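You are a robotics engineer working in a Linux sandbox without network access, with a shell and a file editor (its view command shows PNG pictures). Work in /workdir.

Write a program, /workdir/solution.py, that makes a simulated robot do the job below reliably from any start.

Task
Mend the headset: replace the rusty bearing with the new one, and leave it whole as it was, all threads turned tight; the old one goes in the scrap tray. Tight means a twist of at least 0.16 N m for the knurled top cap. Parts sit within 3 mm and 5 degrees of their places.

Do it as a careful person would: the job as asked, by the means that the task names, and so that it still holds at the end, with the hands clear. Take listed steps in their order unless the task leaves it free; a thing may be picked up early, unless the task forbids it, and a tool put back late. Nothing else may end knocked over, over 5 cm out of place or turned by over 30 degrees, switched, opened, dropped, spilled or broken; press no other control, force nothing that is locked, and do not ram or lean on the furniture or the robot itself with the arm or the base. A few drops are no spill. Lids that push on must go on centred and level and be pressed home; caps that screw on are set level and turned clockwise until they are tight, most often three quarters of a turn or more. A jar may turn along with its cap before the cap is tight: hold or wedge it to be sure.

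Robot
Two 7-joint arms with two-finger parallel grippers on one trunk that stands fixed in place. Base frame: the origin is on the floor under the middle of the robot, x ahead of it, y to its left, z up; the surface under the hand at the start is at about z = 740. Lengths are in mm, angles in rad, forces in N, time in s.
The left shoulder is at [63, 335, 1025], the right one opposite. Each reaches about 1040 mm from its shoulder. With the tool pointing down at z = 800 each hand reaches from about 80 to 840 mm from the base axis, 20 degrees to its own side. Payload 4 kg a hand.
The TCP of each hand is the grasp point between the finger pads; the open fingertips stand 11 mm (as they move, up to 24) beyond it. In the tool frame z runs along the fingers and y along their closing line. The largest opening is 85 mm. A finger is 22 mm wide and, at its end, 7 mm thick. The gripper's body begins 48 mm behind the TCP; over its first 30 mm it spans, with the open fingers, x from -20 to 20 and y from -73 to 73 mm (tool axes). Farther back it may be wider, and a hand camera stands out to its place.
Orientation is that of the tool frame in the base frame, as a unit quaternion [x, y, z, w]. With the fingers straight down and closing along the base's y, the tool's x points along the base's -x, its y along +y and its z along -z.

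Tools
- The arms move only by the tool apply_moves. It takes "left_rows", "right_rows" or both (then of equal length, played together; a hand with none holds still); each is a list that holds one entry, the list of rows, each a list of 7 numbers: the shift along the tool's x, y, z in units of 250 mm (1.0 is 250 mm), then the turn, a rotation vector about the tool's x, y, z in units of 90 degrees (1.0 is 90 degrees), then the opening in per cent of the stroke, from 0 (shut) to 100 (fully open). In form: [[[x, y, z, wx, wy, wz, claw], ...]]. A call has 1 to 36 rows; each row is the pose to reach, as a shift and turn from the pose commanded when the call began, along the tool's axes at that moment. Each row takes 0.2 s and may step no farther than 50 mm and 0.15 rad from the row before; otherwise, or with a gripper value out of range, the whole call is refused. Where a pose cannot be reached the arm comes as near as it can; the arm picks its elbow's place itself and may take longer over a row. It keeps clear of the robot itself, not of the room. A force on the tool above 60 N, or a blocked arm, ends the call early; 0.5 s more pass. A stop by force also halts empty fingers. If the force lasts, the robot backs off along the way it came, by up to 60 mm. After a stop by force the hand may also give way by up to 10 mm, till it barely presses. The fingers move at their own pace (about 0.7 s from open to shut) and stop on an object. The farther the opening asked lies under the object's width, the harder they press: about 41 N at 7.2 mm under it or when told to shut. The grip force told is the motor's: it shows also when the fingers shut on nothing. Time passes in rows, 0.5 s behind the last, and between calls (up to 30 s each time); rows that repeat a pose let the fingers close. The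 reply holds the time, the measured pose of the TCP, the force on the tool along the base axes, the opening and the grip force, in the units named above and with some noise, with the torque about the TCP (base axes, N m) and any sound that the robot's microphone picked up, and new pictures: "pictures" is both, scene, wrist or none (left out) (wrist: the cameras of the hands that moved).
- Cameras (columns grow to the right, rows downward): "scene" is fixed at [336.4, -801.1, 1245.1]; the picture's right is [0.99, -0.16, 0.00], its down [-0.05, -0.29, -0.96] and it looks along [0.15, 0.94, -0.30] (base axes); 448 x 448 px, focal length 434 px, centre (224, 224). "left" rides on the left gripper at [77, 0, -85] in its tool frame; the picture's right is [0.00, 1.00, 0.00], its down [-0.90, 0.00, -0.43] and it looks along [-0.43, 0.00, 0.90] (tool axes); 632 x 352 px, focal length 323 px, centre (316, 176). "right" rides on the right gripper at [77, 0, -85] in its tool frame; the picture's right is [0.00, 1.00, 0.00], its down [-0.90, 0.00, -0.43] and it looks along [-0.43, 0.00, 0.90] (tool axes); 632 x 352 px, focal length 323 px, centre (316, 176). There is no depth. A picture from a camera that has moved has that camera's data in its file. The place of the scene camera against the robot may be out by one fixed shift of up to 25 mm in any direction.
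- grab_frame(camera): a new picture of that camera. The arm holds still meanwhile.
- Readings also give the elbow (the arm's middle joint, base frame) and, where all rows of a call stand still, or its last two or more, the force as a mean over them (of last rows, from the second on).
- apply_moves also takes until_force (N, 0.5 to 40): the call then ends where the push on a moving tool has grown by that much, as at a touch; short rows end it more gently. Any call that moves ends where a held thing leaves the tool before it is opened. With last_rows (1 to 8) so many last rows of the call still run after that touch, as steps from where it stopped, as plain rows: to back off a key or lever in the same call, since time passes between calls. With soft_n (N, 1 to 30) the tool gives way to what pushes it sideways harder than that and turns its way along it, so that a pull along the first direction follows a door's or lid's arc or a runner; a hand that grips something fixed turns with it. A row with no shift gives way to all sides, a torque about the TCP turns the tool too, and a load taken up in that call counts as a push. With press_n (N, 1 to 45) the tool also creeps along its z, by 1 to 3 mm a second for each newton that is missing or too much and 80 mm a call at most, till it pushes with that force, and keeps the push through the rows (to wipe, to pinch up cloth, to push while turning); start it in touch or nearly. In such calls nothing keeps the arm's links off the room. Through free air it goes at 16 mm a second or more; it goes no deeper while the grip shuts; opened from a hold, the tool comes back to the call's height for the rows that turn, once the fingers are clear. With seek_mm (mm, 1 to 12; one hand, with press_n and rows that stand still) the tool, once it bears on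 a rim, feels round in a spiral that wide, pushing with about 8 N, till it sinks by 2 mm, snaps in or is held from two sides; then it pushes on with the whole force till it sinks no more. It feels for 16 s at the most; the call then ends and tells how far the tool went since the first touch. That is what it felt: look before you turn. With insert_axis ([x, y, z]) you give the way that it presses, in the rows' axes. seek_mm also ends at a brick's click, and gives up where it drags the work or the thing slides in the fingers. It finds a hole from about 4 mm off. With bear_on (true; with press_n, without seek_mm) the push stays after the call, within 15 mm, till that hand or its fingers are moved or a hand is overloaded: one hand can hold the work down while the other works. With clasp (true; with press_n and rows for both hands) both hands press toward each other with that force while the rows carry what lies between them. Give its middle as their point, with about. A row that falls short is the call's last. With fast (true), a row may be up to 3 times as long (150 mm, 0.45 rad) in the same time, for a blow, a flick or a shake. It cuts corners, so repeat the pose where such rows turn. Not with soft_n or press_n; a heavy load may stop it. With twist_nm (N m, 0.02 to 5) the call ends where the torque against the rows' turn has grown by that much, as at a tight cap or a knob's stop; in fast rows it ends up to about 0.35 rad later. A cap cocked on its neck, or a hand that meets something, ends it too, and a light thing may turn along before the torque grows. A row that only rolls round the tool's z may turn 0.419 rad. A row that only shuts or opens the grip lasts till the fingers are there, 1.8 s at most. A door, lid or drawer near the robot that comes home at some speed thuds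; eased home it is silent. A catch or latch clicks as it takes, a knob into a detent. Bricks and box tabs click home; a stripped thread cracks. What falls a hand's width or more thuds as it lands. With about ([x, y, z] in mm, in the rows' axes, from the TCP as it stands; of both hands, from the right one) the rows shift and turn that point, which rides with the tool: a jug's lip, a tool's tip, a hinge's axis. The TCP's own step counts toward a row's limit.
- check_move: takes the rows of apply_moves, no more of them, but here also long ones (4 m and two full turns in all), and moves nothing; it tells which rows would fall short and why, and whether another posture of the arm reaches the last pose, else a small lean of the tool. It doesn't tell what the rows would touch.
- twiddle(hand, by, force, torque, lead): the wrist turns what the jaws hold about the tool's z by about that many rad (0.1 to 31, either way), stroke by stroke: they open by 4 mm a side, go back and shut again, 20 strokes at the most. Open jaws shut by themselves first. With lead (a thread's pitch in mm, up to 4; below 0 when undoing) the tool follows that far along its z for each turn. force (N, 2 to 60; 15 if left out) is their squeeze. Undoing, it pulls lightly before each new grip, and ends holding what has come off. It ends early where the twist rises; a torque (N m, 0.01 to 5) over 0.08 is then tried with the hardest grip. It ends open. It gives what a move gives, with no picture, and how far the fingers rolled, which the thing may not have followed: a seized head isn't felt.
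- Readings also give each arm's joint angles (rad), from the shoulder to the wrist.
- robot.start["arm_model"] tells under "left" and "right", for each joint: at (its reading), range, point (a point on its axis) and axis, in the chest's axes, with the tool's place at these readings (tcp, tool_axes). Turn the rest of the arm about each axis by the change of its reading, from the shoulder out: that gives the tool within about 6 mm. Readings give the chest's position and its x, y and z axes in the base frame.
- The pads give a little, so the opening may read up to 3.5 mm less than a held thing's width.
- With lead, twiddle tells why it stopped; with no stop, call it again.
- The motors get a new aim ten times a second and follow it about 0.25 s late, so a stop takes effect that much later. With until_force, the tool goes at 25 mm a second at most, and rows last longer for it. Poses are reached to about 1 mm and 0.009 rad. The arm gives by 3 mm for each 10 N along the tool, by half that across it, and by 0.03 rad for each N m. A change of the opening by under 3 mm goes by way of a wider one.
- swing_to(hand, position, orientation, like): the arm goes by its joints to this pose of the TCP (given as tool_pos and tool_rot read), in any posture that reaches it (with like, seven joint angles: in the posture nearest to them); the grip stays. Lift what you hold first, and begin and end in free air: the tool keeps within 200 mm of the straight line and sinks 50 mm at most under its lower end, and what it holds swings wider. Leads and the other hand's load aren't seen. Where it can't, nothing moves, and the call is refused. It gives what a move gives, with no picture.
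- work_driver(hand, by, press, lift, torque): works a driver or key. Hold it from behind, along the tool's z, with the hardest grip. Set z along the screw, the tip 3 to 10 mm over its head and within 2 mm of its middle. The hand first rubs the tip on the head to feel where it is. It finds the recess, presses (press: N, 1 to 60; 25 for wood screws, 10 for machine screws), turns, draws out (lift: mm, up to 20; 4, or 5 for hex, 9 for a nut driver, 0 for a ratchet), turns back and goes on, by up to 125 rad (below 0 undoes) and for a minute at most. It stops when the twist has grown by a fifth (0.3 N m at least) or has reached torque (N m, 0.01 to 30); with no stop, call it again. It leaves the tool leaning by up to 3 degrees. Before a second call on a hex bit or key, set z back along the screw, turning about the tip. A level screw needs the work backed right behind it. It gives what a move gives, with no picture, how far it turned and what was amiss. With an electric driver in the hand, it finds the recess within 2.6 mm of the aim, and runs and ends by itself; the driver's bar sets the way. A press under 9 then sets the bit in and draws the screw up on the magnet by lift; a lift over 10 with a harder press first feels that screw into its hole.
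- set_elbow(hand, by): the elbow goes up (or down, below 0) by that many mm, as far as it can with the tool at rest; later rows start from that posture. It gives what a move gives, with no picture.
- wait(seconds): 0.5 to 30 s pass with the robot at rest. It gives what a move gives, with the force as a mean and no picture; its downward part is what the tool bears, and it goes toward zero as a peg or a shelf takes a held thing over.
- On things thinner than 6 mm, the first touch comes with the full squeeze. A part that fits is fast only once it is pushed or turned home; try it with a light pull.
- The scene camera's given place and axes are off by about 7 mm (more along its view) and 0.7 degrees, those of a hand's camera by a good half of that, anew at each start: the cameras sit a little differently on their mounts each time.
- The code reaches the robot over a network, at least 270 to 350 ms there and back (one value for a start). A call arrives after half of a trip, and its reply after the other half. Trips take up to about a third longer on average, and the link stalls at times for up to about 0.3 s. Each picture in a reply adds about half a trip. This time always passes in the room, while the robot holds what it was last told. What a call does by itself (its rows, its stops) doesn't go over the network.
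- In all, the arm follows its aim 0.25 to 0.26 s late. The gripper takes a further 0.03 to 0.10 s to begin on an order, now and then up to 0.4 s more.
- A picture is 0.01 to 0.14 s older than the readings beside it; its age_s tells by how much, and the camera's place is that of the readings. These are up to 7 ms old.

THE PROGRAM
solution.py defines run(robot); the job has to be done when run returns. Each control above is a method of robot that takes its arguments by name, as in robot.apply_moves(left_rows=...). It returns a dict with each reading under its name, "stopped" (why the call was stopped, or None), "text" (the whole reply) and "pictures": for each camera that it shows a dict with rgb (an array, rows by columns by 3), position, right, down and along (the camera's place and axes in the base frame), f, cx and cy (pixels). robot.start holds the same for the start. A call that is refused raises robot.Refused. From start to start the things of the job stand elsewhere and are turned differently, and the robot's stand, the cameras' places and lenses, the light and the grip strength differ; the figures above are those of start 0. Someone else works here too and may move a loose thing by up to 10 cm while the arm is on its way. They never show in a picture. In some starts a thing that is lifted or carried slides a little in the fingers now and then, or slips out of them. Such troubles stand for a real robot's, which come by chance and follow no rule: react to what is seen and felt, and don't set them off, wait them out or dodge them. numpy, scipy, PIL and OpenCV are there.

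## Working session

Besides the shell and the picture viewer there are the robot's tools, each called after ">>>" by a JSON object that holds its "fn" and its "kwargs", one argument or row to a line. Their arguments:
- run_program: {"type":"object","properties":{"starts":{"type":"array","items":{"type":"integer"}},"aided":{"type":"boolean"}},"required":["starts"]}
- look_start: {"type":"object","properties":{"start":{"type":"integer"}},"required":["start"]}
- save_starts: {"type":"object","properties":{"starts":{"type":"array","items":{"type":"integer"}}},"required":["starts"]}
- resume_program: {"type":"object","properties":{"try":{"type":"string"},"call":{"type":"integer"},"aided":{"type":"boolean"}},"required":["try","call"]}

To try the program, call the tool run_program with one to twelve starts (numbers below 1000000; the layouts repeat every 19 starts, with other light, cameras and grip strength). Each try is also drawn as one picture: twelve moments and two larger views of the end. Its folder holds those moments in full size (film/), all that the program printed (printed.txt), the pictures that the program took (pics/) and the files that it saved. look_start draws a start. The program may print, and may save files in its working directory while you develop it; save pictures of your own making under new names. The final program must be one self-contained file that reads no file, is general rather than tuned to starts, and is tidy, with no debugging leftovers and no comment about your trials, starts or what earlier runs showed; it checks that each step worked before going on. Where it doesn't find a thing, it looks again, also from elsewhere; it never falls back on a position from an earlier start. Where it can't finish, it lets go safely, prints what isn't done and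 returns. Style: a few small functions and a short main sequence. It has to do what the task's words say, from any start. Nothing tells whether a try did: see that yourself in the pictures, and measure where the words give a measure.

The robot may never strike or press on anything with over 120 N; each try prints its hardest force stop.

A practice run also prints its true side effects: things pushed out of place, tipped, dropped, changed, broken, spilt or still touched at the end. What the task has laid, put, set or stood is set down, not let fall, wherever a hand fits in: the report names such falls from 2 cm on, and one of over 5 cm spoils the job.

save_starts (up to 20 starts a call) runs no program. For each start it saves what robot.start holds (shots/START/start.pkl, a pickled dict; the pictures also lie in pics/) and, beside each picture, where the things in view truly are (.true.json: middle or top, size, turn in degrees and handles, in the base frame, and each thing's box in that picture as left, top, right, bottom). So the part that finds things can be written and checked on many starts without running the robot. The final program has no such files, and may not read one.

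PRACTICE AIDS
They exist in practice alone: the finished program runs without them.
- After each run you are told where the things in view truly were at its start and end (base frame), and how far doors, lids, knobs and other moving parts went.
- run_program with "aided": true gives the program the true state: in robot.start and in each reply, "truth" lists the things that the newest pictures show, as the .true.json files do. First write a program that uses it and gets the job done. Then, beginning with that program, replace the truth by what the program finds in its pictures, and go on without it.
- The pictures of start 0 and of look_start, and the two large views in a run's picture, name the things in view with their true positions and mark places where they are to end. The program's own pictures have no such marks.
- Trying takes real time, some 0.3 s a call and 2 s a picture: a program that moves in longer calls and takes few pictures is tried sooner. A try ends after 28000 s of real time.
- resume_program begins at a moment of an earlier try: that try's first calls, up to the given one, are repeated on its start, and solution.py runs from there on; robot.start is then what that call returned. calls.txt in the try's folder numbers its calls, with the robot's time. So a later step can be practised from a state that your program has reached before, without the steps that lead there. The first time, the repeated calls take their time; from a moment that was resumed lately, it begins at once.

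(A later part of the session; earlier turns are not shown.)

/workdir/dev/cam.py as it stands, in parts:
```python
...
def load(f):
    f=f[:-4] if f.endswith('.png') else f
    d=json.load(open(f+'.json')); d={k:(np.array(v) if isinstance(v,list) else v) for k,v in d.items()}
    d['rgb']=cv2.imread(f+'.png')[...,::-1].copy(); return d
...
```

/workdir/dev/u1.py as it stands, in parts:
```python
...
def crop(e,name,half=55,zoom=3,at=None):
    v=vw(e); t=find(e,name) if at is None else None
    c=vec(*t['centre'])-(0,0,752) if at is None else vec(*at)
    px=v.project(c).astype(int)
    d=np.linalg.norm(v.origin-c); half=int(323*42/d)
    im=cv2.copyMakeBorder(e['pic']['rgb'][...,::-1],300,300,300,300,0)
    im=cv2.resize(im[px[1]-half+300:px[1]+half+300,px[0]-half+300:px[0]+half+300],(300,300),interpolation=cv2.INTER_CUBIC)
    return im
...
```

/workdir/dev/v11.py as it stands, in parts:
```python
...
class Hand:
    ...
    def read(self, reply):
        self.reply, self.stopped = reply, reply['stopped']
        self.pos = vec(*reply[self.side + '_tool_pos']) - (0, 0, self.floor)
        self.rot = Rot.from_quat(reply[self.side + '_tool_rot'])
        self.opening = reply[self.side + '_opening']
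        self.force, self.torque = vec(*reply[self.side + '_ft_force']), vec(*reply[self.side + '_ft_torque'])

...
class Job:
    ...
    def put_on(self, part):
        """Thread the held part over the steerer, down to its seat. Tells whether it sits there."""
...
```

View /workdir/runs/052_start173/film.png

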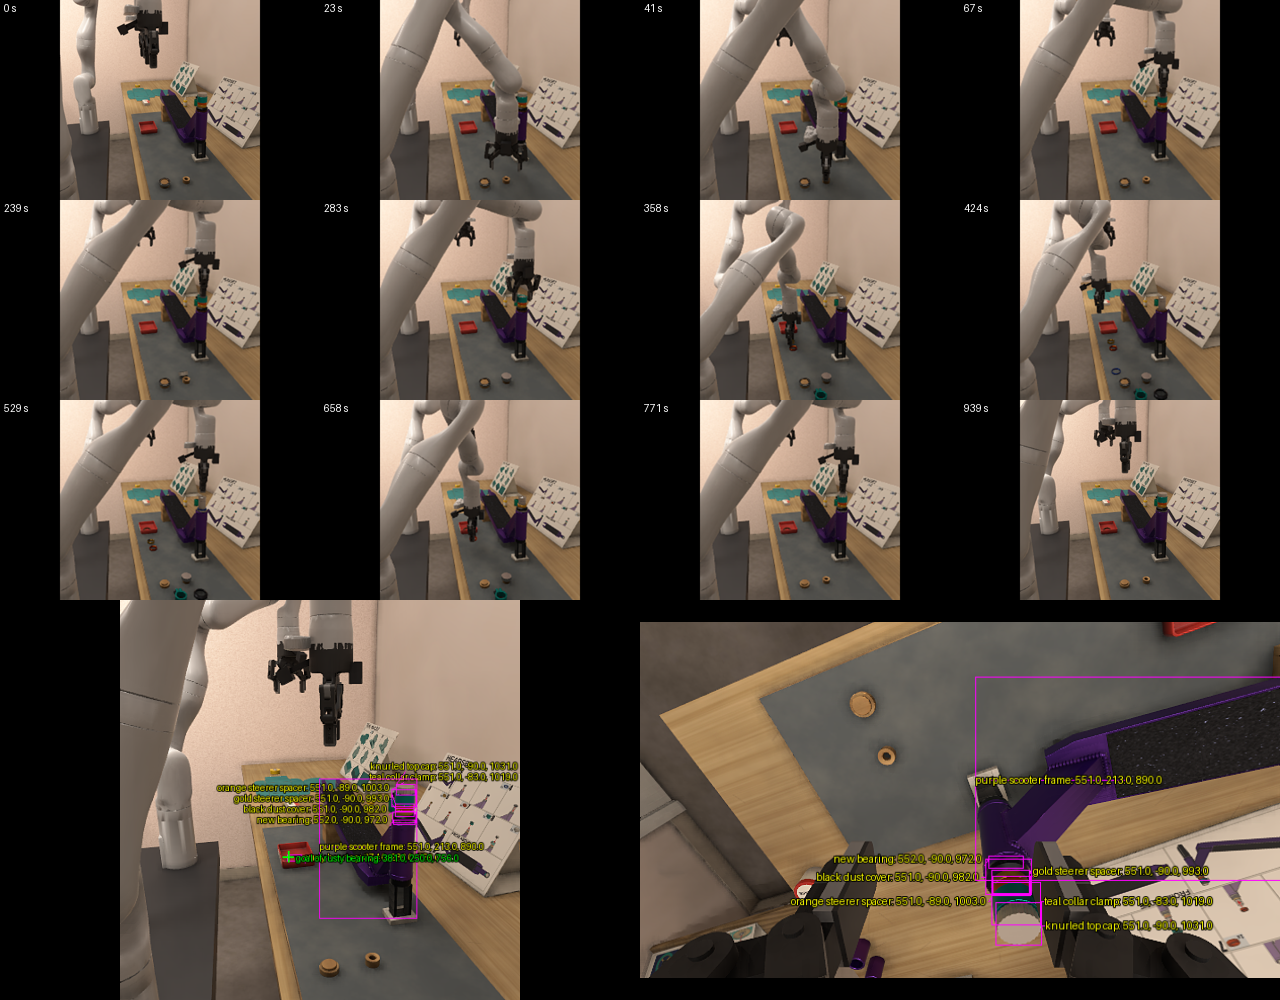

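```bash
cd /workdir && cat dev/wrap.py; cat dev/build.sh; ls dev; for s in 172 173 177 182; do echo == $s; grep twiddle -B1 runs/052_start$s/calls.txt | tr '\n' ';' | sed 's/--/\n/g'; echo; done
```

```text
# ================= practice logging =================
import pickle as _pk, traceback as _tb
_LOG = []
_F = open('trace.txt', 'w')
_DEPTH = [0]
def _fmt(v):
    if isinstance(v, Part): return v.name
    if isinstance(v, np.ndarray): return str(np.round(v, 1).tolist())
    if isinstance(v, (float, np.floating)): return f'{v:.2f}'
    if isinstance(v, (list, tuple)): return '(' + ','.join(_fmt(x) for x in v[:6]) + ')'
    if isinstance(v, (View, Shape)) or callable(v): return getattr(v, '__name__', getattr(v, 'colour', 'view'))
    return str(v)
def _say(*a):
    print(' ' * _DEPTH[0] + ' '.join(str(x) for x in a), file=_F, flush=True)
class _Spy:
    def __init__(s, robot): s._r = robot; s.start = robot.start; s.Refused = robot.Refused; s.t = 0; s.n = 0
    def __getattr__(s, name):
        f = getattr(s._r, name)
        def call(**k):
            r = f(**k); s.n += 1
            s.t = r.get('t', s.t); s.last = r
            if 'right_tool_pos' in r:
                ex = [l for l in r['text'].split('\n') if l and not l.startswith(('left', 'chest', 'right', 't:', 'stopped', 'stops so', 'picture', 'truth'))]
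                opts = {a: b for a, b in k.items() if not a.endswith('rows') and a not in ('pictures', 'insert_axis')}
                sd = 'left' if 'left_rows' in k else 'right'
                _, ac, al = Rot.from_quat(r[sd + '_tool_rot']).as_matrix().T; yw = heading(ac) - 90
                rv = vec(wrap(yw, -160), heading((-al[2], -al[:2] @ towards(yw))))
                _say(f"#{s.n} t{s.t}", 'L' if sd == 'left' else '', name[:5] if name != 'apply_moves' else '', ' '.join(f'{a[:7]}={b}' for a, b in opts.items()), _fmt(np.array(r[sd + '_tool_pos']) - (0, 0, 752)), _fmt(rv), 'F', round(float(np.linalg.norm(r[sd + '_ft_force'])), 1), ('Tz %s' % r[sd + '_ft_torque'][2]) if abs(r[sd + '_ft_torque'][2]) > .08 else '', 'op', r[sd + '_opening'], 'j1', r[sd + '_joint angles'][0], (r['stopped'] or '').replace('the force on the tool changed by as much as was asked', 'TOUCH').split('; the commanded')[0].replace('stopped in ', '').replace('(right hand)', '')[:90], str(ex)[:200] if ex else '', f'PIC{len(_LOG)}' if r.get('pictures') else '')
            for cam, p in (r.get('pictures') or {}).items():
                _LOG.append(dict(n=s.n, t=s.t, pic=p, pos=r.get('right_tool_pos'), rot=r.get('right_tool_rot'), opening=r.get('right_opening'), truth=r.get('truth'), ctx=list(_CTX)))
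            return r
        return call
_CTX = []
_KEY = {'top cap': 'top cap', 'clamp': 'clamp', 'orange spacer': 'orange', 'gold spacer': 'gold', 'dust cover': 'dust', 'compression ring': 'compression', 'rusty bearing': 'rusty', 'new bearing': 'new bearing'}
def _true(r, part):
    for t in r.get('truth') or []:
        if _KEY[part.name] in t['name'] and 'centre' in t: return f"{t['centre'][:2]} z{t['foot_top_z'][0] - 752:.0f}..{t['foot_top_z'][1] - 752:.0f} yaw {t['yaw']} tilt {t['tilt']}"
def _trace(owner, name):
    f = getattr(owner, name) if owner else globals()[name]
    def g(*a, **k):
        args = a[1:] if owner else a
        label = name + '(' + ','.join(_fmt(x) for x in args)[:90] + ')'
        if owner:
            _CTX.append(label)
            if name not in ('follow_kit', 'confirm', 'check_hold', 'guess'): _say('>', label)
        _DEPTH[0] += 1
        try: r = f(*a, **k)
        finally:
            _DEPTH[0] -= 1
            if owner: _CTX.pop()
        if r is not None and not (name == 'follow_kit' and not r) and not (name == 'detect' and _CTX and _CTX[-1].startswith(('examine', 'follow'))): _say('<', name if owner else label, '=', _fmt(r))
        if name in ('examine', 'confirm'): _say('  pose', _fmt(a[1].pose), 'flipped', a[1].flipped, 'TRUE', _true(a[0].robot.last, a[1]))
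        if name == 'feel_top' and a[1].name == 'clamp': _say('  lugs', _fmt(a[0].lugs), 'home', _fmt(a[0].lugs_home))
        if name == 'straddle' and _CTX and _CTX[-1].startswith('square'): _BRIEF.append(f'square({a[0].lugs_home - a[0].lugs:.1f})')
        if name == 'check_hold': _say('  held', _fmt(a[0].held), 'tilt', _fmt(a[0].held_tilt))
        if name in ('turn_over', 'examine'): _BRIEF.append(f'{name}({a[1].name})={r}')
        if owner and name in ('take_off', 'pick_up', 'park', 'scrap', 'put_on', 'enter') and not r: _BRIEF.append(f'{name}({a[1].name})@{a[0].robot.t:.0f}')
        if owner and name in ('calibrate', 'sight_cap'): _say('mount', _fmt(a[0].hand.mount), 'floor', a[0].hand.floor, 'axis', _fmt(a[0].axis), 'yaw', _fmt(a[0].yaw), 'lugs', _fmt(getattr(a[0], 'lugs', None))); _META.update(mount=a[0].hand.mount, floor=a[0].hand.floor, axis=a[0].axis)
        return r
    g.__name__ = name
    setattr(owner, name, g) if owner else globals().__setitem__(name, g)
_BRIEF = []; _META = {}
for _n, _v in list(vars(Job).items()):
    if callable(_v) and _n not in ('__init__', 'in_kit', 'kit_xy', 'over', 'clearance', 'awkwardness', 'detour', 'route', 'approach', 'grasp_for', 'vantage', 'travel', 'look_from', 'carrying', 'solve_mount', 'note_hold', 'set_axis', 'neighbours', 'note_pose', 'rests', 'free_spot', 'clear_steerer', 'lift_off', 'close_on', 'held_at', 'holds_above', 'take', 'probe', 'stow_helper', 'spot_holder', 'spot_cap', 'on_deck', 'vacant', 'moment', 'overhang', 'close_look'): _trace(Job, _n)
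for _n in ('triangulate',): _trace(None, _n)
_run = run
def run(robot):
    spy = _Spy(robot)
    try: _run(spy)
    except Exception: print(_tb.format_exc()[-900:])
    finally:
        print('t', spy.t, 'retries:', ' '.join(_BRIEF))
        _pk.dump((_META, _LOG), open('log.pkl', 'wb'))
cat /workdir/dev/main.py $1 /workdir/dev/wrap.py > /workdir/solution.py; python3 -m py_compile /workdir/solution.py
a.py
an37.py
an38.py
b.py
base.py
build.sh
cam.py
capdrop.py
cappairs.pkl
capres.pkl
capset.pkl
capset.py
clampdrop.py
clamppairs.pkl
collect.py
drop.py
dump.py
ed.py
edge.py
el.py
el2.py
flip.py
ins.py
ins2.py
lg.py
m.py
main.py
motion.py
mounts.pkl
pa.py
pb.py
pc.py
pd.py
pe.py
pf.py
post.py
sheet.py
st.py
t1.py
t10.py
t11.py
t12.py
t13.py
t14.py
t2.py
t3.py
t4.py
t5.py
t6.py
t7.py
t8.py
t9.py
u1.py
u2.py
u3.py
u4.py
u5.py
u6.py
v1.py
v10.py
v10a.py
v10b.py
v10c.py
v11.py
v2.py
v3.py
v3b.py
v4.py
v5.py
v6.py
v6a.py
v7.py
v8.py
v8a.py
v9.py
vis.py
w1.py
w2.py
w3.py
w4.py
w5.py
w6.py
w7.py
w8.py
w9.py
wrap.py
x1.py
x2.py
x3.py
x4.py
x5.py
x6.py
x7.py
== 172
25 68.4 s apply_moves;26 124.2 s twiddle;27 125.2 s apply_moves;28 179.8 s twiddle;
;31 183.7 s apply_moves;32 220.7 s twiddle;
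;261 725.6 s apply_moves;262 762.3 s twiddle;
;270 777.0 s apply_moves;271 813.6 s twiddle;
;280 829.7 s apply_moves;281 860.9 s twiddle;
== 173
25 67.1 s apply_moves;26 130.0 s twiddle;27 131.6 s apply_moves;28 186.3 s twiddle;29 187.8 s apply_moves;30 224.8 s twiddle;
;273 778.4 s apply_moves;274 815.2 s twiddle;
;283 831.7 s apply_moves;284 868.5 s twiddle;
;294 886.1 s apply_moves;295 917.4 s twiddle;
== 177
28 72.4 s apply_moves;29 135.3 s twiddle;
;31 138.2 s apply_moves;32 193.2 s twiddle;33 194.8 s apply_moves;34 232.0 s twiddle;
;253 736.0 s apply_moves;254 772.8 s twiddle;
;262 788.0 s apply_moves;263 824.9 s twiddle;
;273 843.3 s apply_moves;274 874.9 s twiddle;
== 182
25 68.4 s apply_moves;26 131.3 s twiddle;27 132.9 s apply_moves;28 188.0 s twiddle;29 189.5 s apply_moves;30 226.7 s twiddle;
;244 716.8 s apply_moves;245 753.6 s twiddle;
;253 768.8 s apply_moves;254 805.4 s twiddle;
;262 820.4 s apply_moves;263 857.2 s twiddle;
;271 872.4 s apply_moves;272 888.8 s twiddle;
```

```bash
cd /workdir && for d in runs/051_*; do echo == $d; grep "twidd" $d/trace.txt | sed -E 's/.*by=([-0-9.]+).*\[([0-9.]+, [-0-9.]+, [0-9.]+)\] \[([-0-9.]+),.*rolled: ([-0-9.]+).*/by \1 yaw \3 rolled \4/' | tr '\n' ';'; echo; done
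```

```text
== runs/051_start159
by -9.4 yaw -22.4 rolled -9.407;by -9.4 yaw -21.9 rolled -9.407;by -9.4 yaw -0.0 rolled -6.632;by 9.4 yaw -199.0 rolled 9.407;by 9.4 yaw -198.3 rolled 9.407;by 9.4 yaw -139.5 rolled 5.917;
== runs/051_start160
by -9.4 yaw -21.4 rolled -9.407;by -9.4 yaw -21.6 rolled -9.407;by -9.4 yaw -330.2 rolled -7.156;by 9.4 yaw -199.1 rolled 9.407;by 9.4 yaw -198.8 rolled 9.407;by 9.4 yaw -198.5 rolled 9.407;by 9.4 yaw -80.8 rolled 2.077;
== runs/051_start161
by -9.4 yaw -21.6 rolled -9.407;by -9.4 yaw -21.5 rolled -9.407;by -9.4 yaw -329.4 rolled -7.156;by 9.4 yaw -198.9 rolled 9.407;by 9.4 yaw -198.6 rolled 9.407;by 9.4 yaw -153.8 rolled 6.353;
== runs/051_start162
by -9.4 yaw -22.7 rolled -9.407;by -9.4 yaw -21.4 rolled -9.407;by -9.4 yaw -330.1 rolled -7.156;by 9.4 yaw -198.8 rolled 9.407;by 9.4 yaw -198.4 rolled 9.407;by 9.4 yaw -138.6 rolled 6.178;
== runs/051_start163
by -9.4 yaw -22.0 rolled -9.407;by -9.4 yaw -21.1 rolled -9.407;by -9.4 yaw -329.9 rolled -7.156;by 9.4 yaw -198.6 rolled 9.407;by 9.4 yaw -198.6 rolled 9.407;by 9.4 yaw -139.0 rolled 5.917;
== runs/051_start164
by -9.4 yaw -22.3 rolled -9.407;by -9.4 yaw -21.3 rolled -9.407;by -9.4 yaw 0.0 rolled -6.632;by 9.4 yaw -199.5 rolled 9.407;by 9.4 yaw -198.8 rolled 9.407;by 9.4 yaw -139.0 rolled 5.917;
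== runs/051_start165
by -9.4 yaw -22.0 rolled -9.407;by -9.4 yaw -21.1 rolled -9.407;by -9.4 yaw 10.3 rolled -6.807;by 9.4 yaw -198.6 rolled 9.407;by 9.4 yaw -198.8 rolled 9.407;by 9.4 yaw -138.3 rolled 5.917;
== runs/051_start166
by -9.4 yaw -21.3 rolled -9.407;by -9.4 yaw -21.7 rolled -9.407;by -9.4 yaw 9.9 rolled -6.807;by 9.4 yaw -198.8 rolled 9.407;by 9.4 yaw -198.5 rolled 9.407;by 9.4 yaw -137.7 rolled 5.917;
== runs/051_start168
by -9.4 yaw -21.8 rolled -9.407;by -9.4 yaw -21.7 rolled -9.407;by -9.4 yaw -330.3 rolled -7.156;by 9.4 yaw -198.9 rolled 9.407;by 9.4 yaw -198.6 rolled 9.407;by 9.4 yaw -153.8 rolled 6.196;
== runs/051_start169
by -9.4 yaw -21.7 rolled -9.407;by -9.4 yaw -21.8 rolled -9.407;by -9.4 yaw 0.1 rolled -6.632;by 9.4 yaw -198.8 rolled 9.407;by 9.4 yaw -198.6 rolled 9.407;by 9.4 yaw -139.9 rolled 5.917;
== runs/051_start170
by -9.4 yaw -22.3 rolled -9.407;by -9.4 yaw -21.5 rolled -9.407;by -9.4 yaw 9.9 rolled -6.807;by 9.4 yaw -198.6 rolled 9.407;by 9.4 yaw -198.6 rolled 9.407;by 9.4 yaw -137.8 rolled 5.917;
== runs/051_start171
by -9.4 yaw -22.1 rolled -9.407;by -9.4 yaw -21.5 rolled -9.407;by -9.4 yaw 9.9 rolled -6.807;by 9.4 yaw -198.6 rolled 9.407;by 9.4 yaw -198.4 rolled 9.407;by 9.4 yaw -161.1 rolled 6.353;
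```

```bash
cd /workdir && grep -l "twist_n" runs/0*/trace.txt | sed 's/_start.*//' | sort | uniq -c | tr '\n' ' '; cat > dev/y1.py <<'E'
import pickle,glob,sys,re
for f in sorted(glob.glob('runs/0*/trace.txt')):
    t=open(f).read()
    if 'twist_n' not in t or 'TRUE [' not in t: continue
    try: m,L=pickle.load(open(f.replace('trace.txt','log.pkl'),'rb'))
    except Exception as e: continue
    out=[]
    for e in L:
        if any(c.startswith(('tighten','put_on(top cap')) for c in e['ctx']):
            for x in e['truth'] or []:
                if 'top cap' in x['name'] and 'centre' in x: out.append((x['yaw'],x['foot_top_z'][1]))
    rolled=re.findall(r"by=9.4.*rolled: ([0-9.]+)",t)
    print(f[5:18],out[-5:],round(sum(map(float,rolled)),1),re.findall(r"twist_n.*Tz (\S+)",t))
E
timeout 400 python dev/y1.py
```

```text
      2 runs/015       1 runs/021       2 runs/024       3 runs/025       5 runs/028       1 runs/029       1 runs/031       9 runs/032      12 runs/035      11 runs/036       9 runs/038      12 runs/039      12 runs/040       7 runs/047      12 runs/048      12 runs/051 024_start5/tr [(-92.0, 1047.0), (-92.0, 1047.0), (89.0, 1045.0), (-90.0, 1044.0), (-89.0, 1043.0)] 24.9 ['-0.27']
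031_start8/tr [(-96.0, 1047.0), (-96.0, 1047.0), (85.0, 1045.0), (-93.0, 1044.0), (-91.0, 1043.0)] 24.7 ['-0.21']
047_start200/ [(-121.0, 1047.0), (-121.0, 1047.0), (60.0, 1045.0), (-119.0, 1044.0), (-117.0, 1043.0)] 25.0 ['-0.21']
047_start201/ [(-93.0, 1047.0), (-93.0, 1047.0), (88.0, 1045.0), (-91.0, 1044.0), (-89.0, 1043.0)] 24.7 ['-0.21']
047_start202/ [(-102.0, 1047.0), (-102.0, 1047.0), (80.0, 1045.0), (-98.0, 1044.0), (-98.0, 1043.0)] 24.7 ['-0.32']
047_start203/ [(-95.0, 1047.0), (-95.0, 1047.0), (87.0, 1045.0), (-93.0, 1044.0), (-91.0, 1043.0)] 24.7 ['-0.25']
047_start206/ [(-93.0, 1047.0), (-93.0, 1047.0), (89.0, 1045.0), (-90.0, 1044.0), (-89.0, 1043.0)] 25.0 ['-0.21']
047_start207/ [(-93.0, 1047.0), (-93.0, 1047.0), (87.0, 1045.0), (-91.0, 1044.0), (-90.0, 1043.0)] 24.7 ['-0.24']
047_start208/ [(-96.0, 1047.0), (-96.0, 1047.0), (85.0, 1045.0), (-94.0, 1044.0), (-94.0, 1043.0)] 24.7 ['-0.2']
048_start209/ [(52.0, 1047.0), (52.0, 1047.0), (-126.0, 1045.0), (56.0, 1044.0), (57.0, 1043.0)] 24.7 ['-0.21']
048_start210/ [(80.0, 1047.0), (80.0, 1047.0), (-97.0, 1045.0), (83.0, 1044.0), (84.0, 1043.0)] 24.9 ['-0.25']
048_start212/ [(-100.0, 1047.0), (-100.0, 1047.0), (81.0, 1045.0), (-97.0, 1044.0), (-96.0, 1043.0)] 24.7 ['-0.28']
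048_start213/ [(80.0, 1047.0), (80.0, 1047.0), (-98.0, 1045.0), (83.0, 1044.0), (85.0, 1043.0)] 24.7 []
048_start215/ [(83.0, 1047.0), (83.0, 1047.0), (-95.0, 1045.0), (85.0, 1044.0), (87.0, 1043.0)] 24.7 ['-0.21']
048_start216/ [(84.0, 1047.0), (84.0, 1047.0), (-95.0, 1045.0), (86.0, 1044.0), (88.0, 1043.0)] 24.7 ['-0.25']
048_start217/ [(87.0, 1047.0), (87.0, 1047.0), (-91.0, 1045.0), (90.0, 1044.0), (91.0, 1043.0)] 24.7 ['-0.27']
048_start218/ [(85.0, 1047.0), (85.0, 1047.0), (-93.0, 1045.0), (88.0, 1044.0), (90.0, 1043.0)] 24.7 []
048_start220/ [(80.0, 1047.0), (80.0, 1047.0), (-98.0, 1045.0), (83.0, 1044.0), (84.0, 1043.0)] 24.7 ['-0.3']
048_start222/ [(86.0, 1047.0), (86.0, 1047.0), (-93.0, 1045.0), (88.0, 1044.0), (89.0, 1043.0)] 24.9 ['-0.25']
048_start223/ [(85.0, 1047.0), (85.0, 1047.0), (-94.0, 1045.0), (87.0, 1044.0), (87.0, 1043.0)] 24.7 ['-0.26']
048_start225/ [(-151.0, 1047.0), (-151.0, 1047.0), (30.0, 1045.0), (-148.0, 1044.0), (-148.0, 1043.0)] 25.0 ['-0.23']
```

```bash
cd /workdir && cat > dev/y2.py <<'E'
import sys,glob,os
from PIL import Image,ImageDraw
for s in sys.argv[1:]:
    fs=sorted(glob.glob(f'runs/052_start{s}/pics/*right*.png'))[11:]
    W,H,C=253,141,8
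    im=Image.new('RGB',(W*C,H*((len(fs)+C-1)//C)))
    for i,f in enumerate(fs):
        t=Image.open(f).convert('RGB').resize((W,H)); ImageDraw.Draw(t).text((2,2),os.path.basename(f)[:3],fill=(255,255,0))
        im.paste(t,(i%C*W,i//C*H))
    im.save(f'/tmp/sheet{s}.png')
E
python dev/y2.py 173 178 179 181; ls runs/052_start173/pics | head -5
```

```text
000_left.json
000_left.png
000_right.json
000_right.png
000_scene.json
```

View /tmp/sheet173.png

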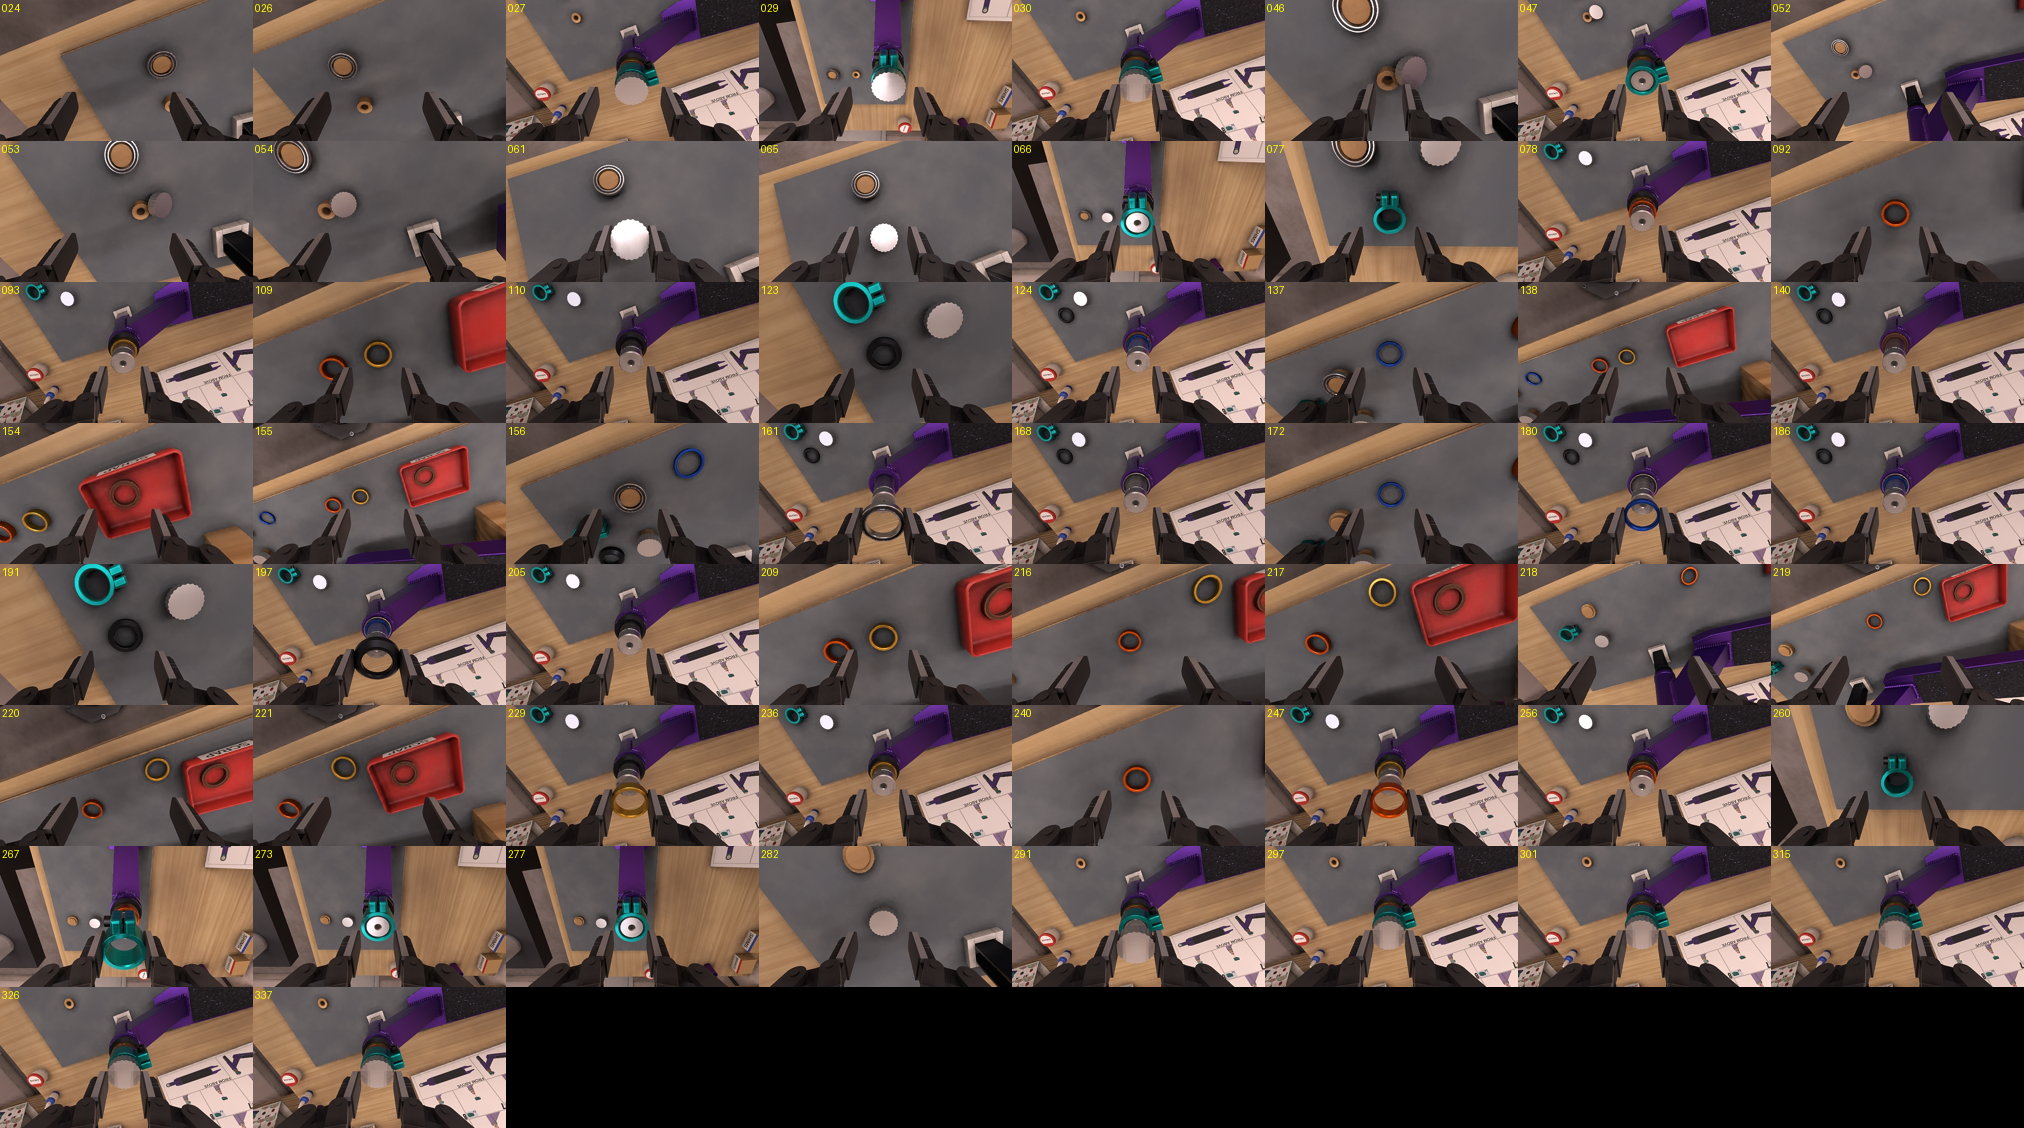

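View /tmp/sheet178.png

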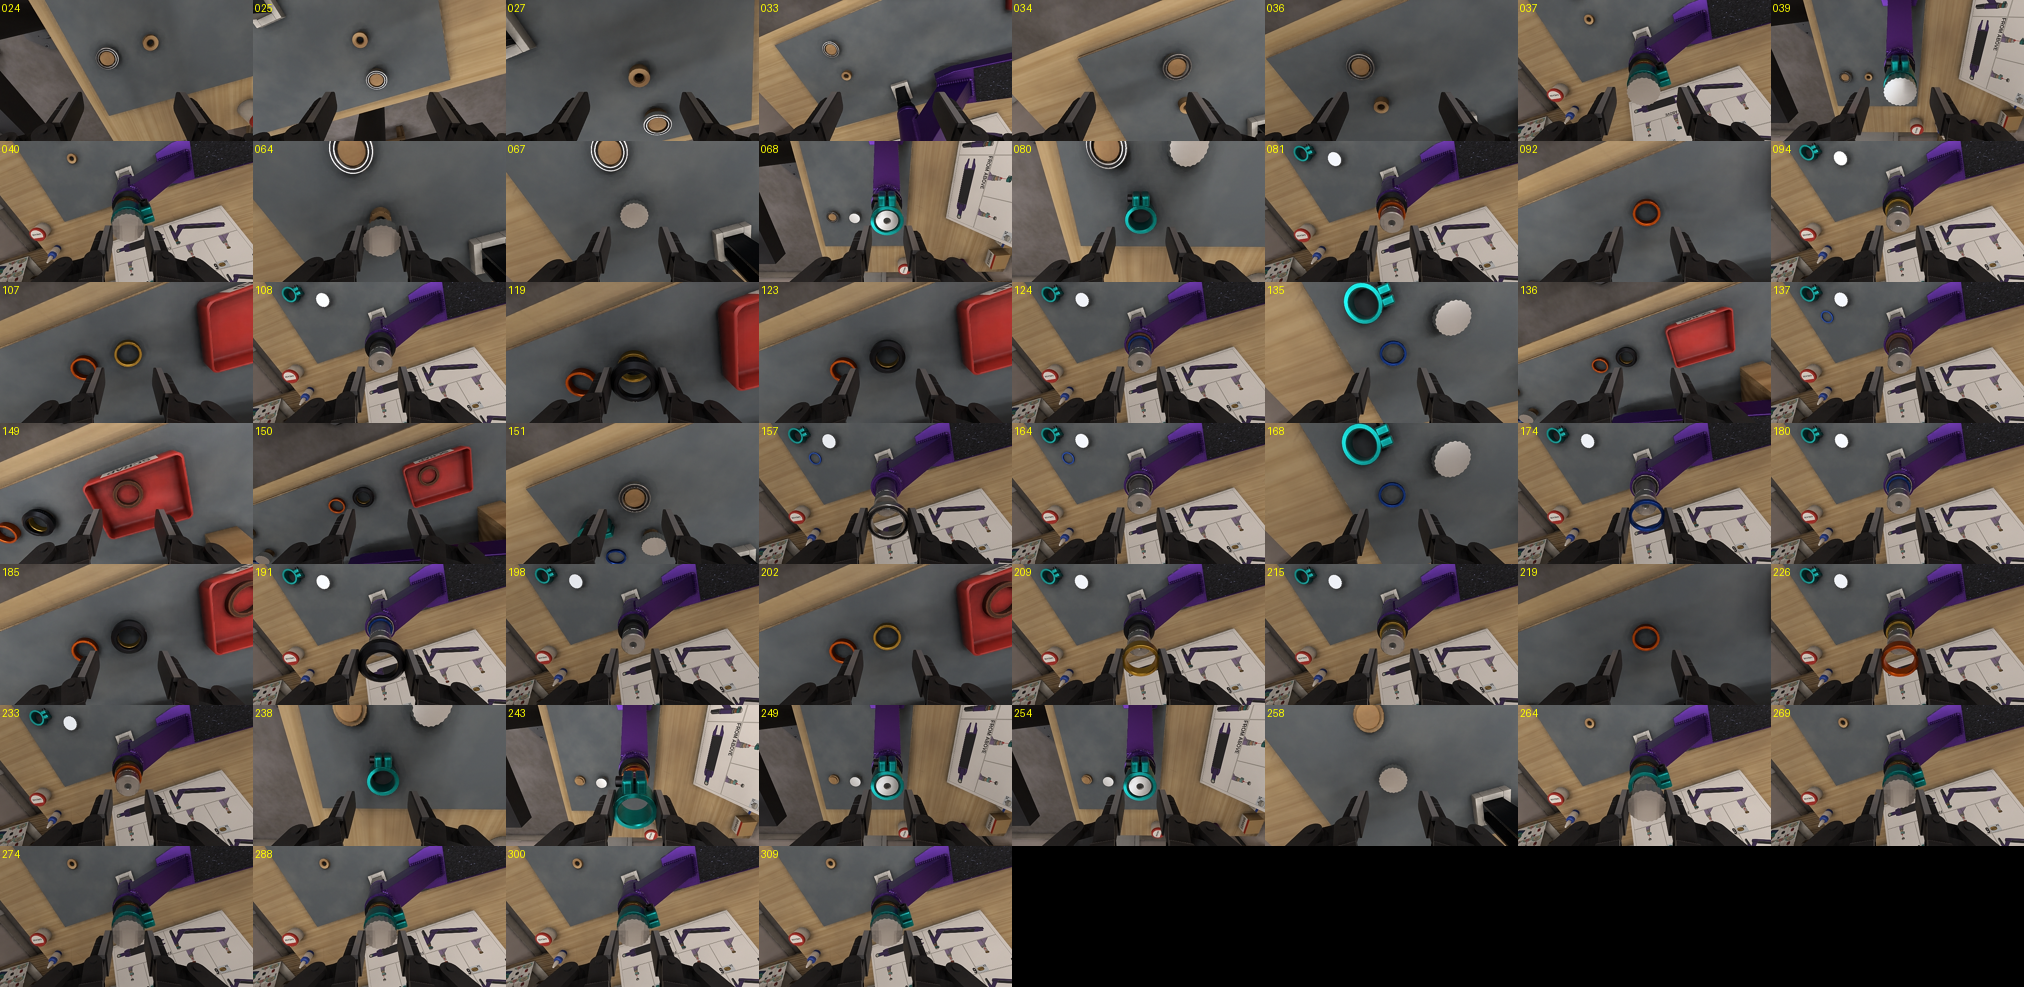

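View /tmp/sheet179.png

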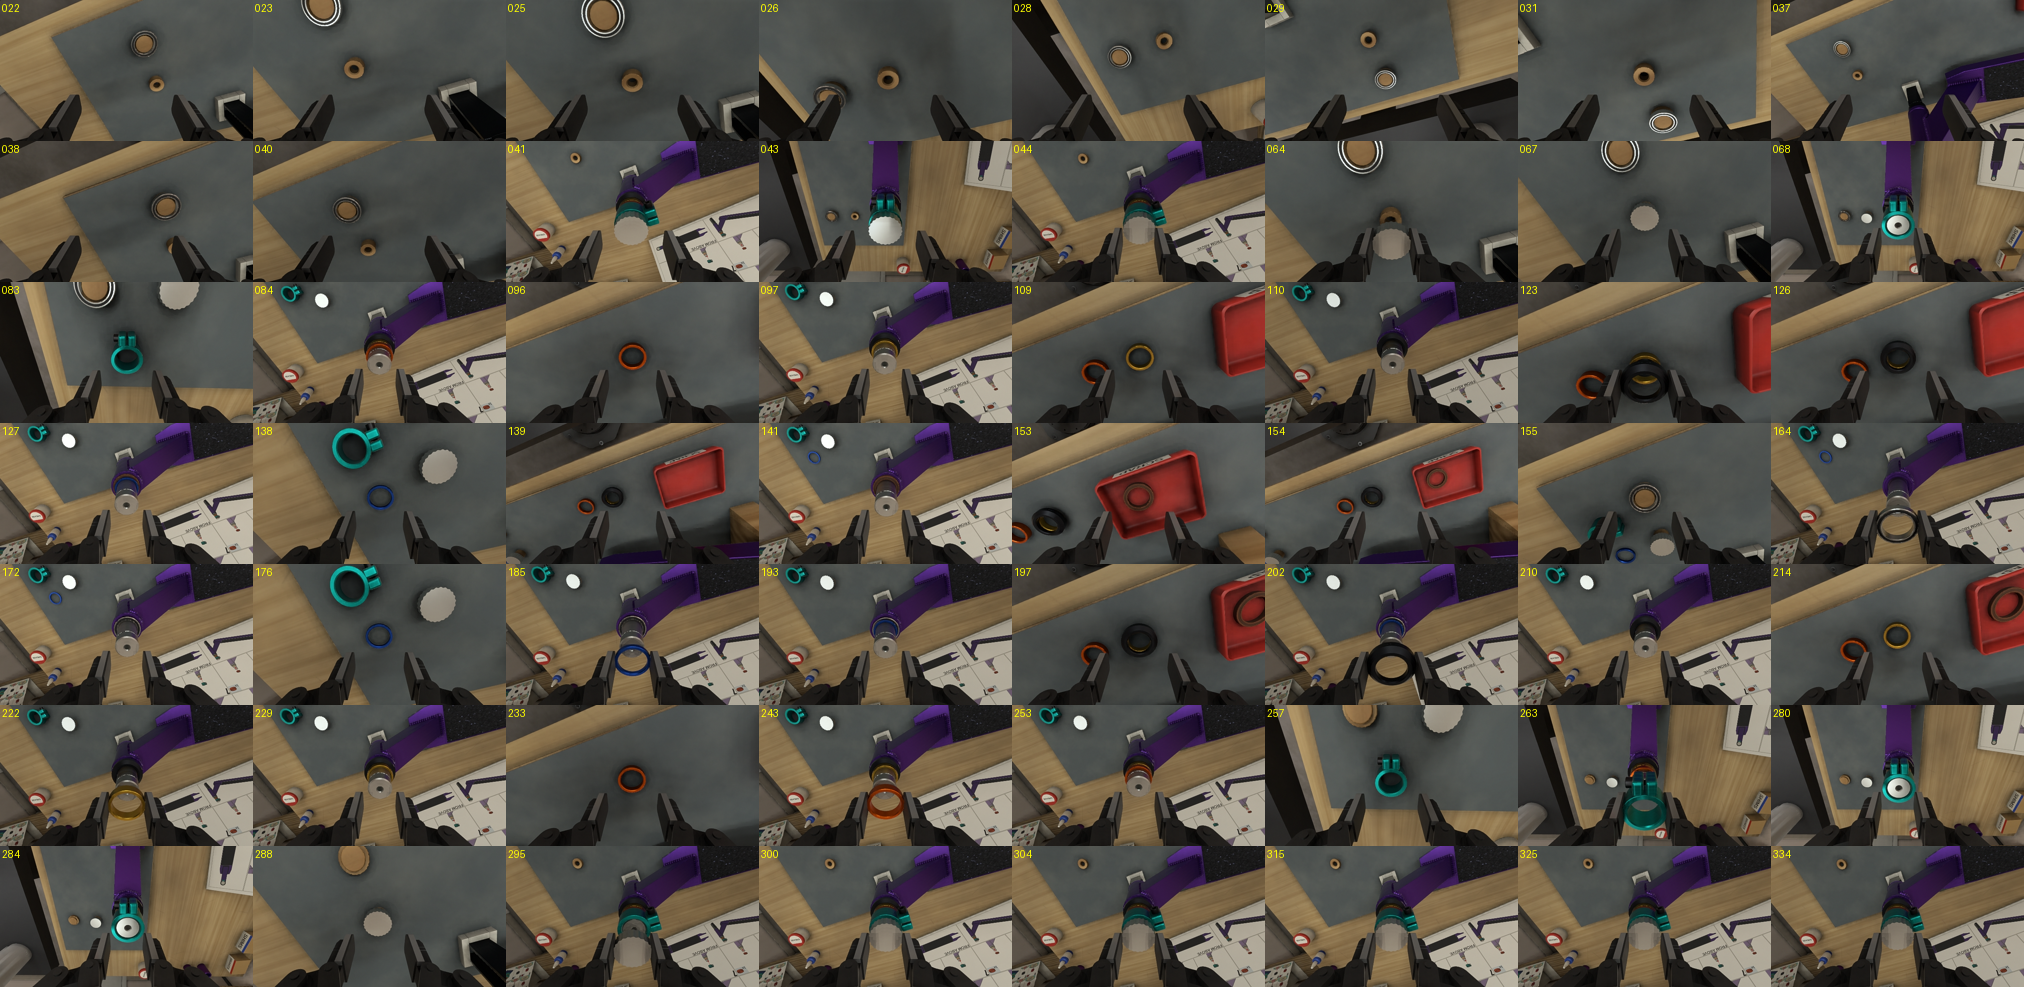

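View /tmp/sheet181.png

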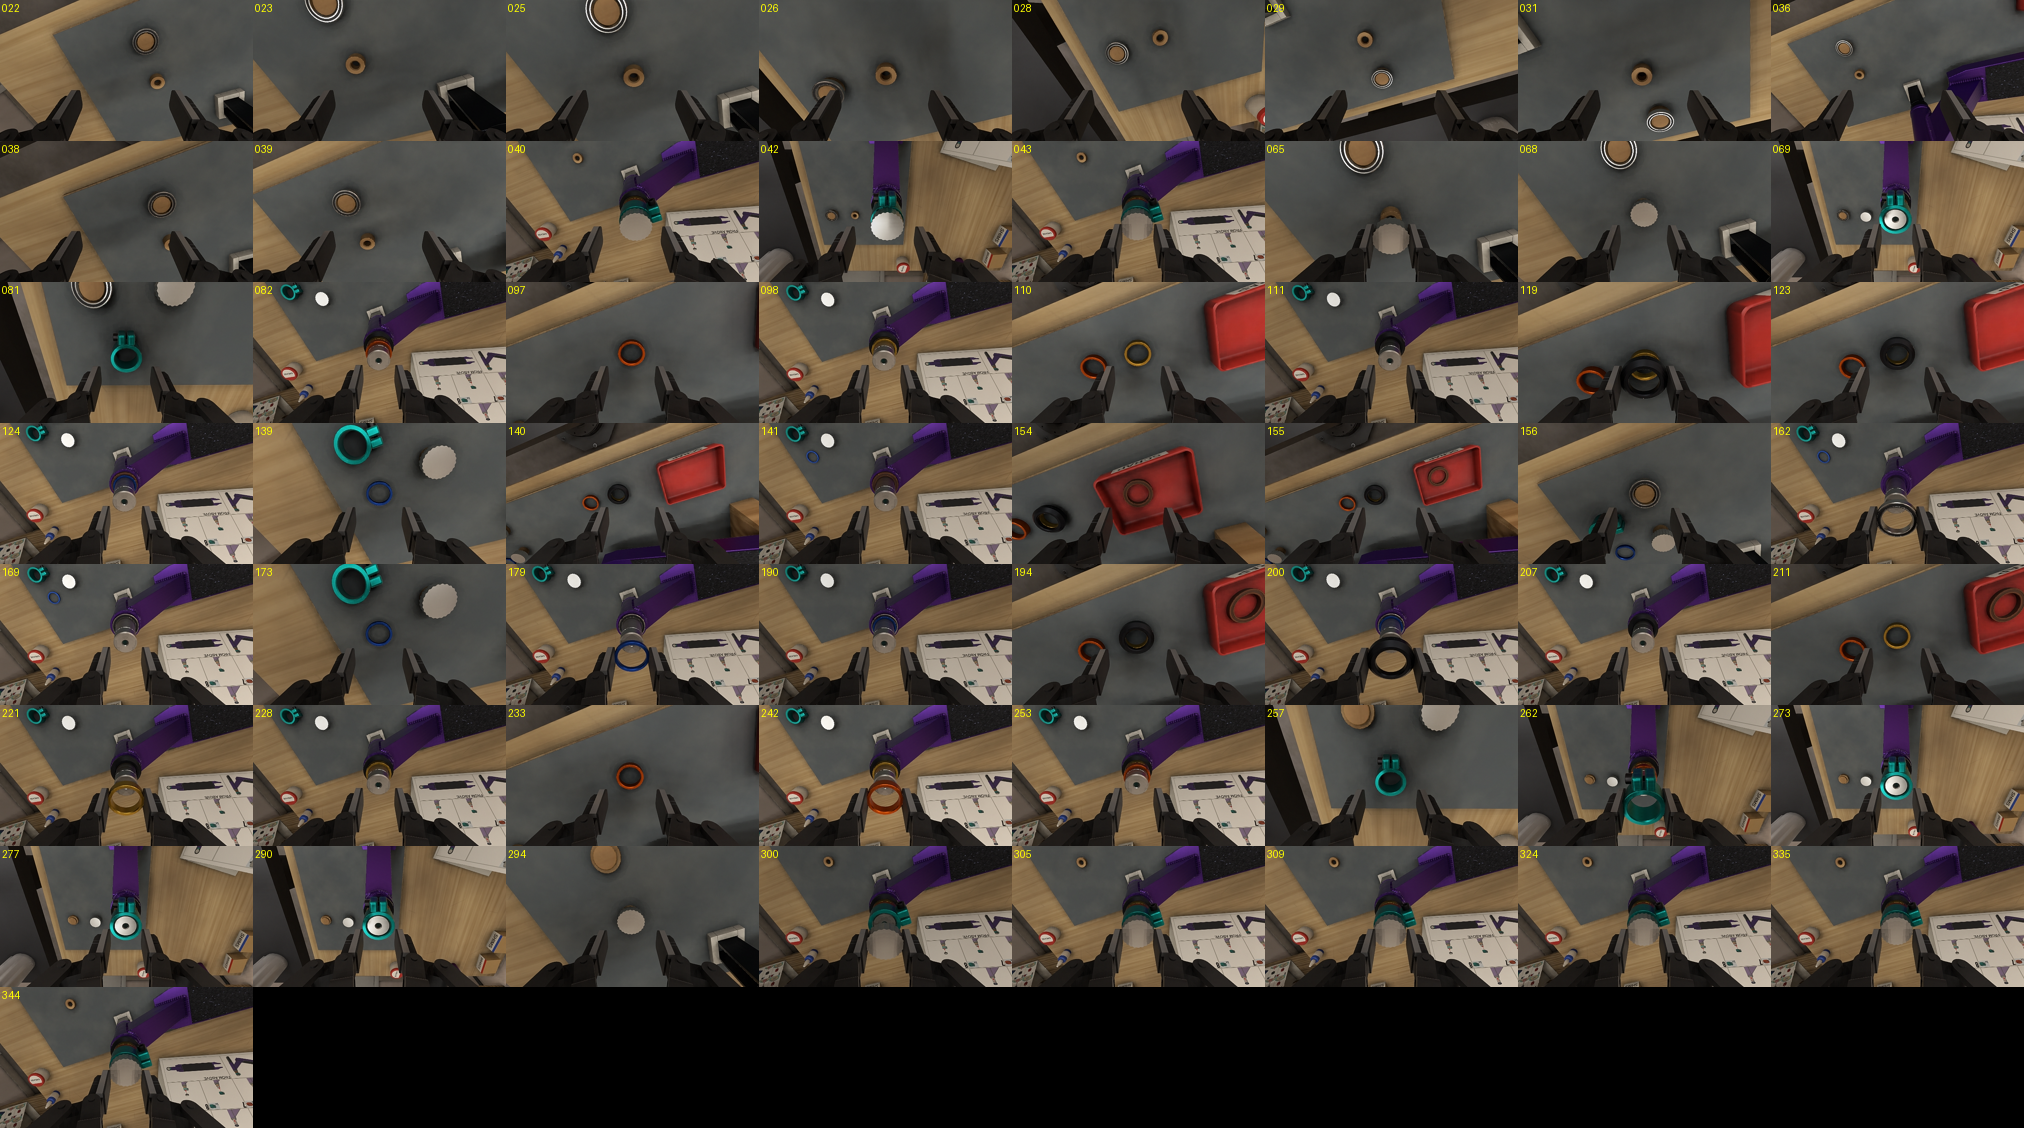

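```bash
cd /workdir && cat > dev/y3.py <<'E'
import glob,os
from PIL import Image,ImageDraw
W,H,C=632,352,3
im=Image.new('RGB',(W*C,H*4))
for i,d in enumerate(sorted(glob.glob('runs/052_*'))):
    fs=sorted(glob.glob(d+'/pics/*right*.png'))
    t=Image.open(fs[-1]).convert('RGB'); ImageDraw.Draw(t).text((2,2),d[-3:],fill=(255,255,0))
    im.paste(t,(i%C*W,i//C*H))
im.save('/tmp/ends.png')
W,H,C=158,88,13
ds=[172,174,175,176,177,180,182,183]
for name,part in (('a',ds[:4]),('b',ds[4:])):
    im=Image.new('RGB',(W*C,H*4*4))
    for k,s in enumerate(part):
        for i,f in enumerate(sorted(glob.glob(f'runs/052_start{s}/pics/*right*.png'))[-48:]):
            t=Image.open(f).convert('RGB').crop((158,90,474,330)).resize((116,88)); ImageDraw.Draw(t).text((2,2),str(s),fill=(255,255,0))
            im.paste(t,(i%C*120,(k*4+i//C)*H))
    im.crop((0,0,120*C,H*16)).save(f'/tmp/rest_{name}.png')
E
python dev/y3.py; cmp solution.py dev/main.py && cmp solution.py runs/052_start183/solution.py && echo identical
```

```text
identical
```

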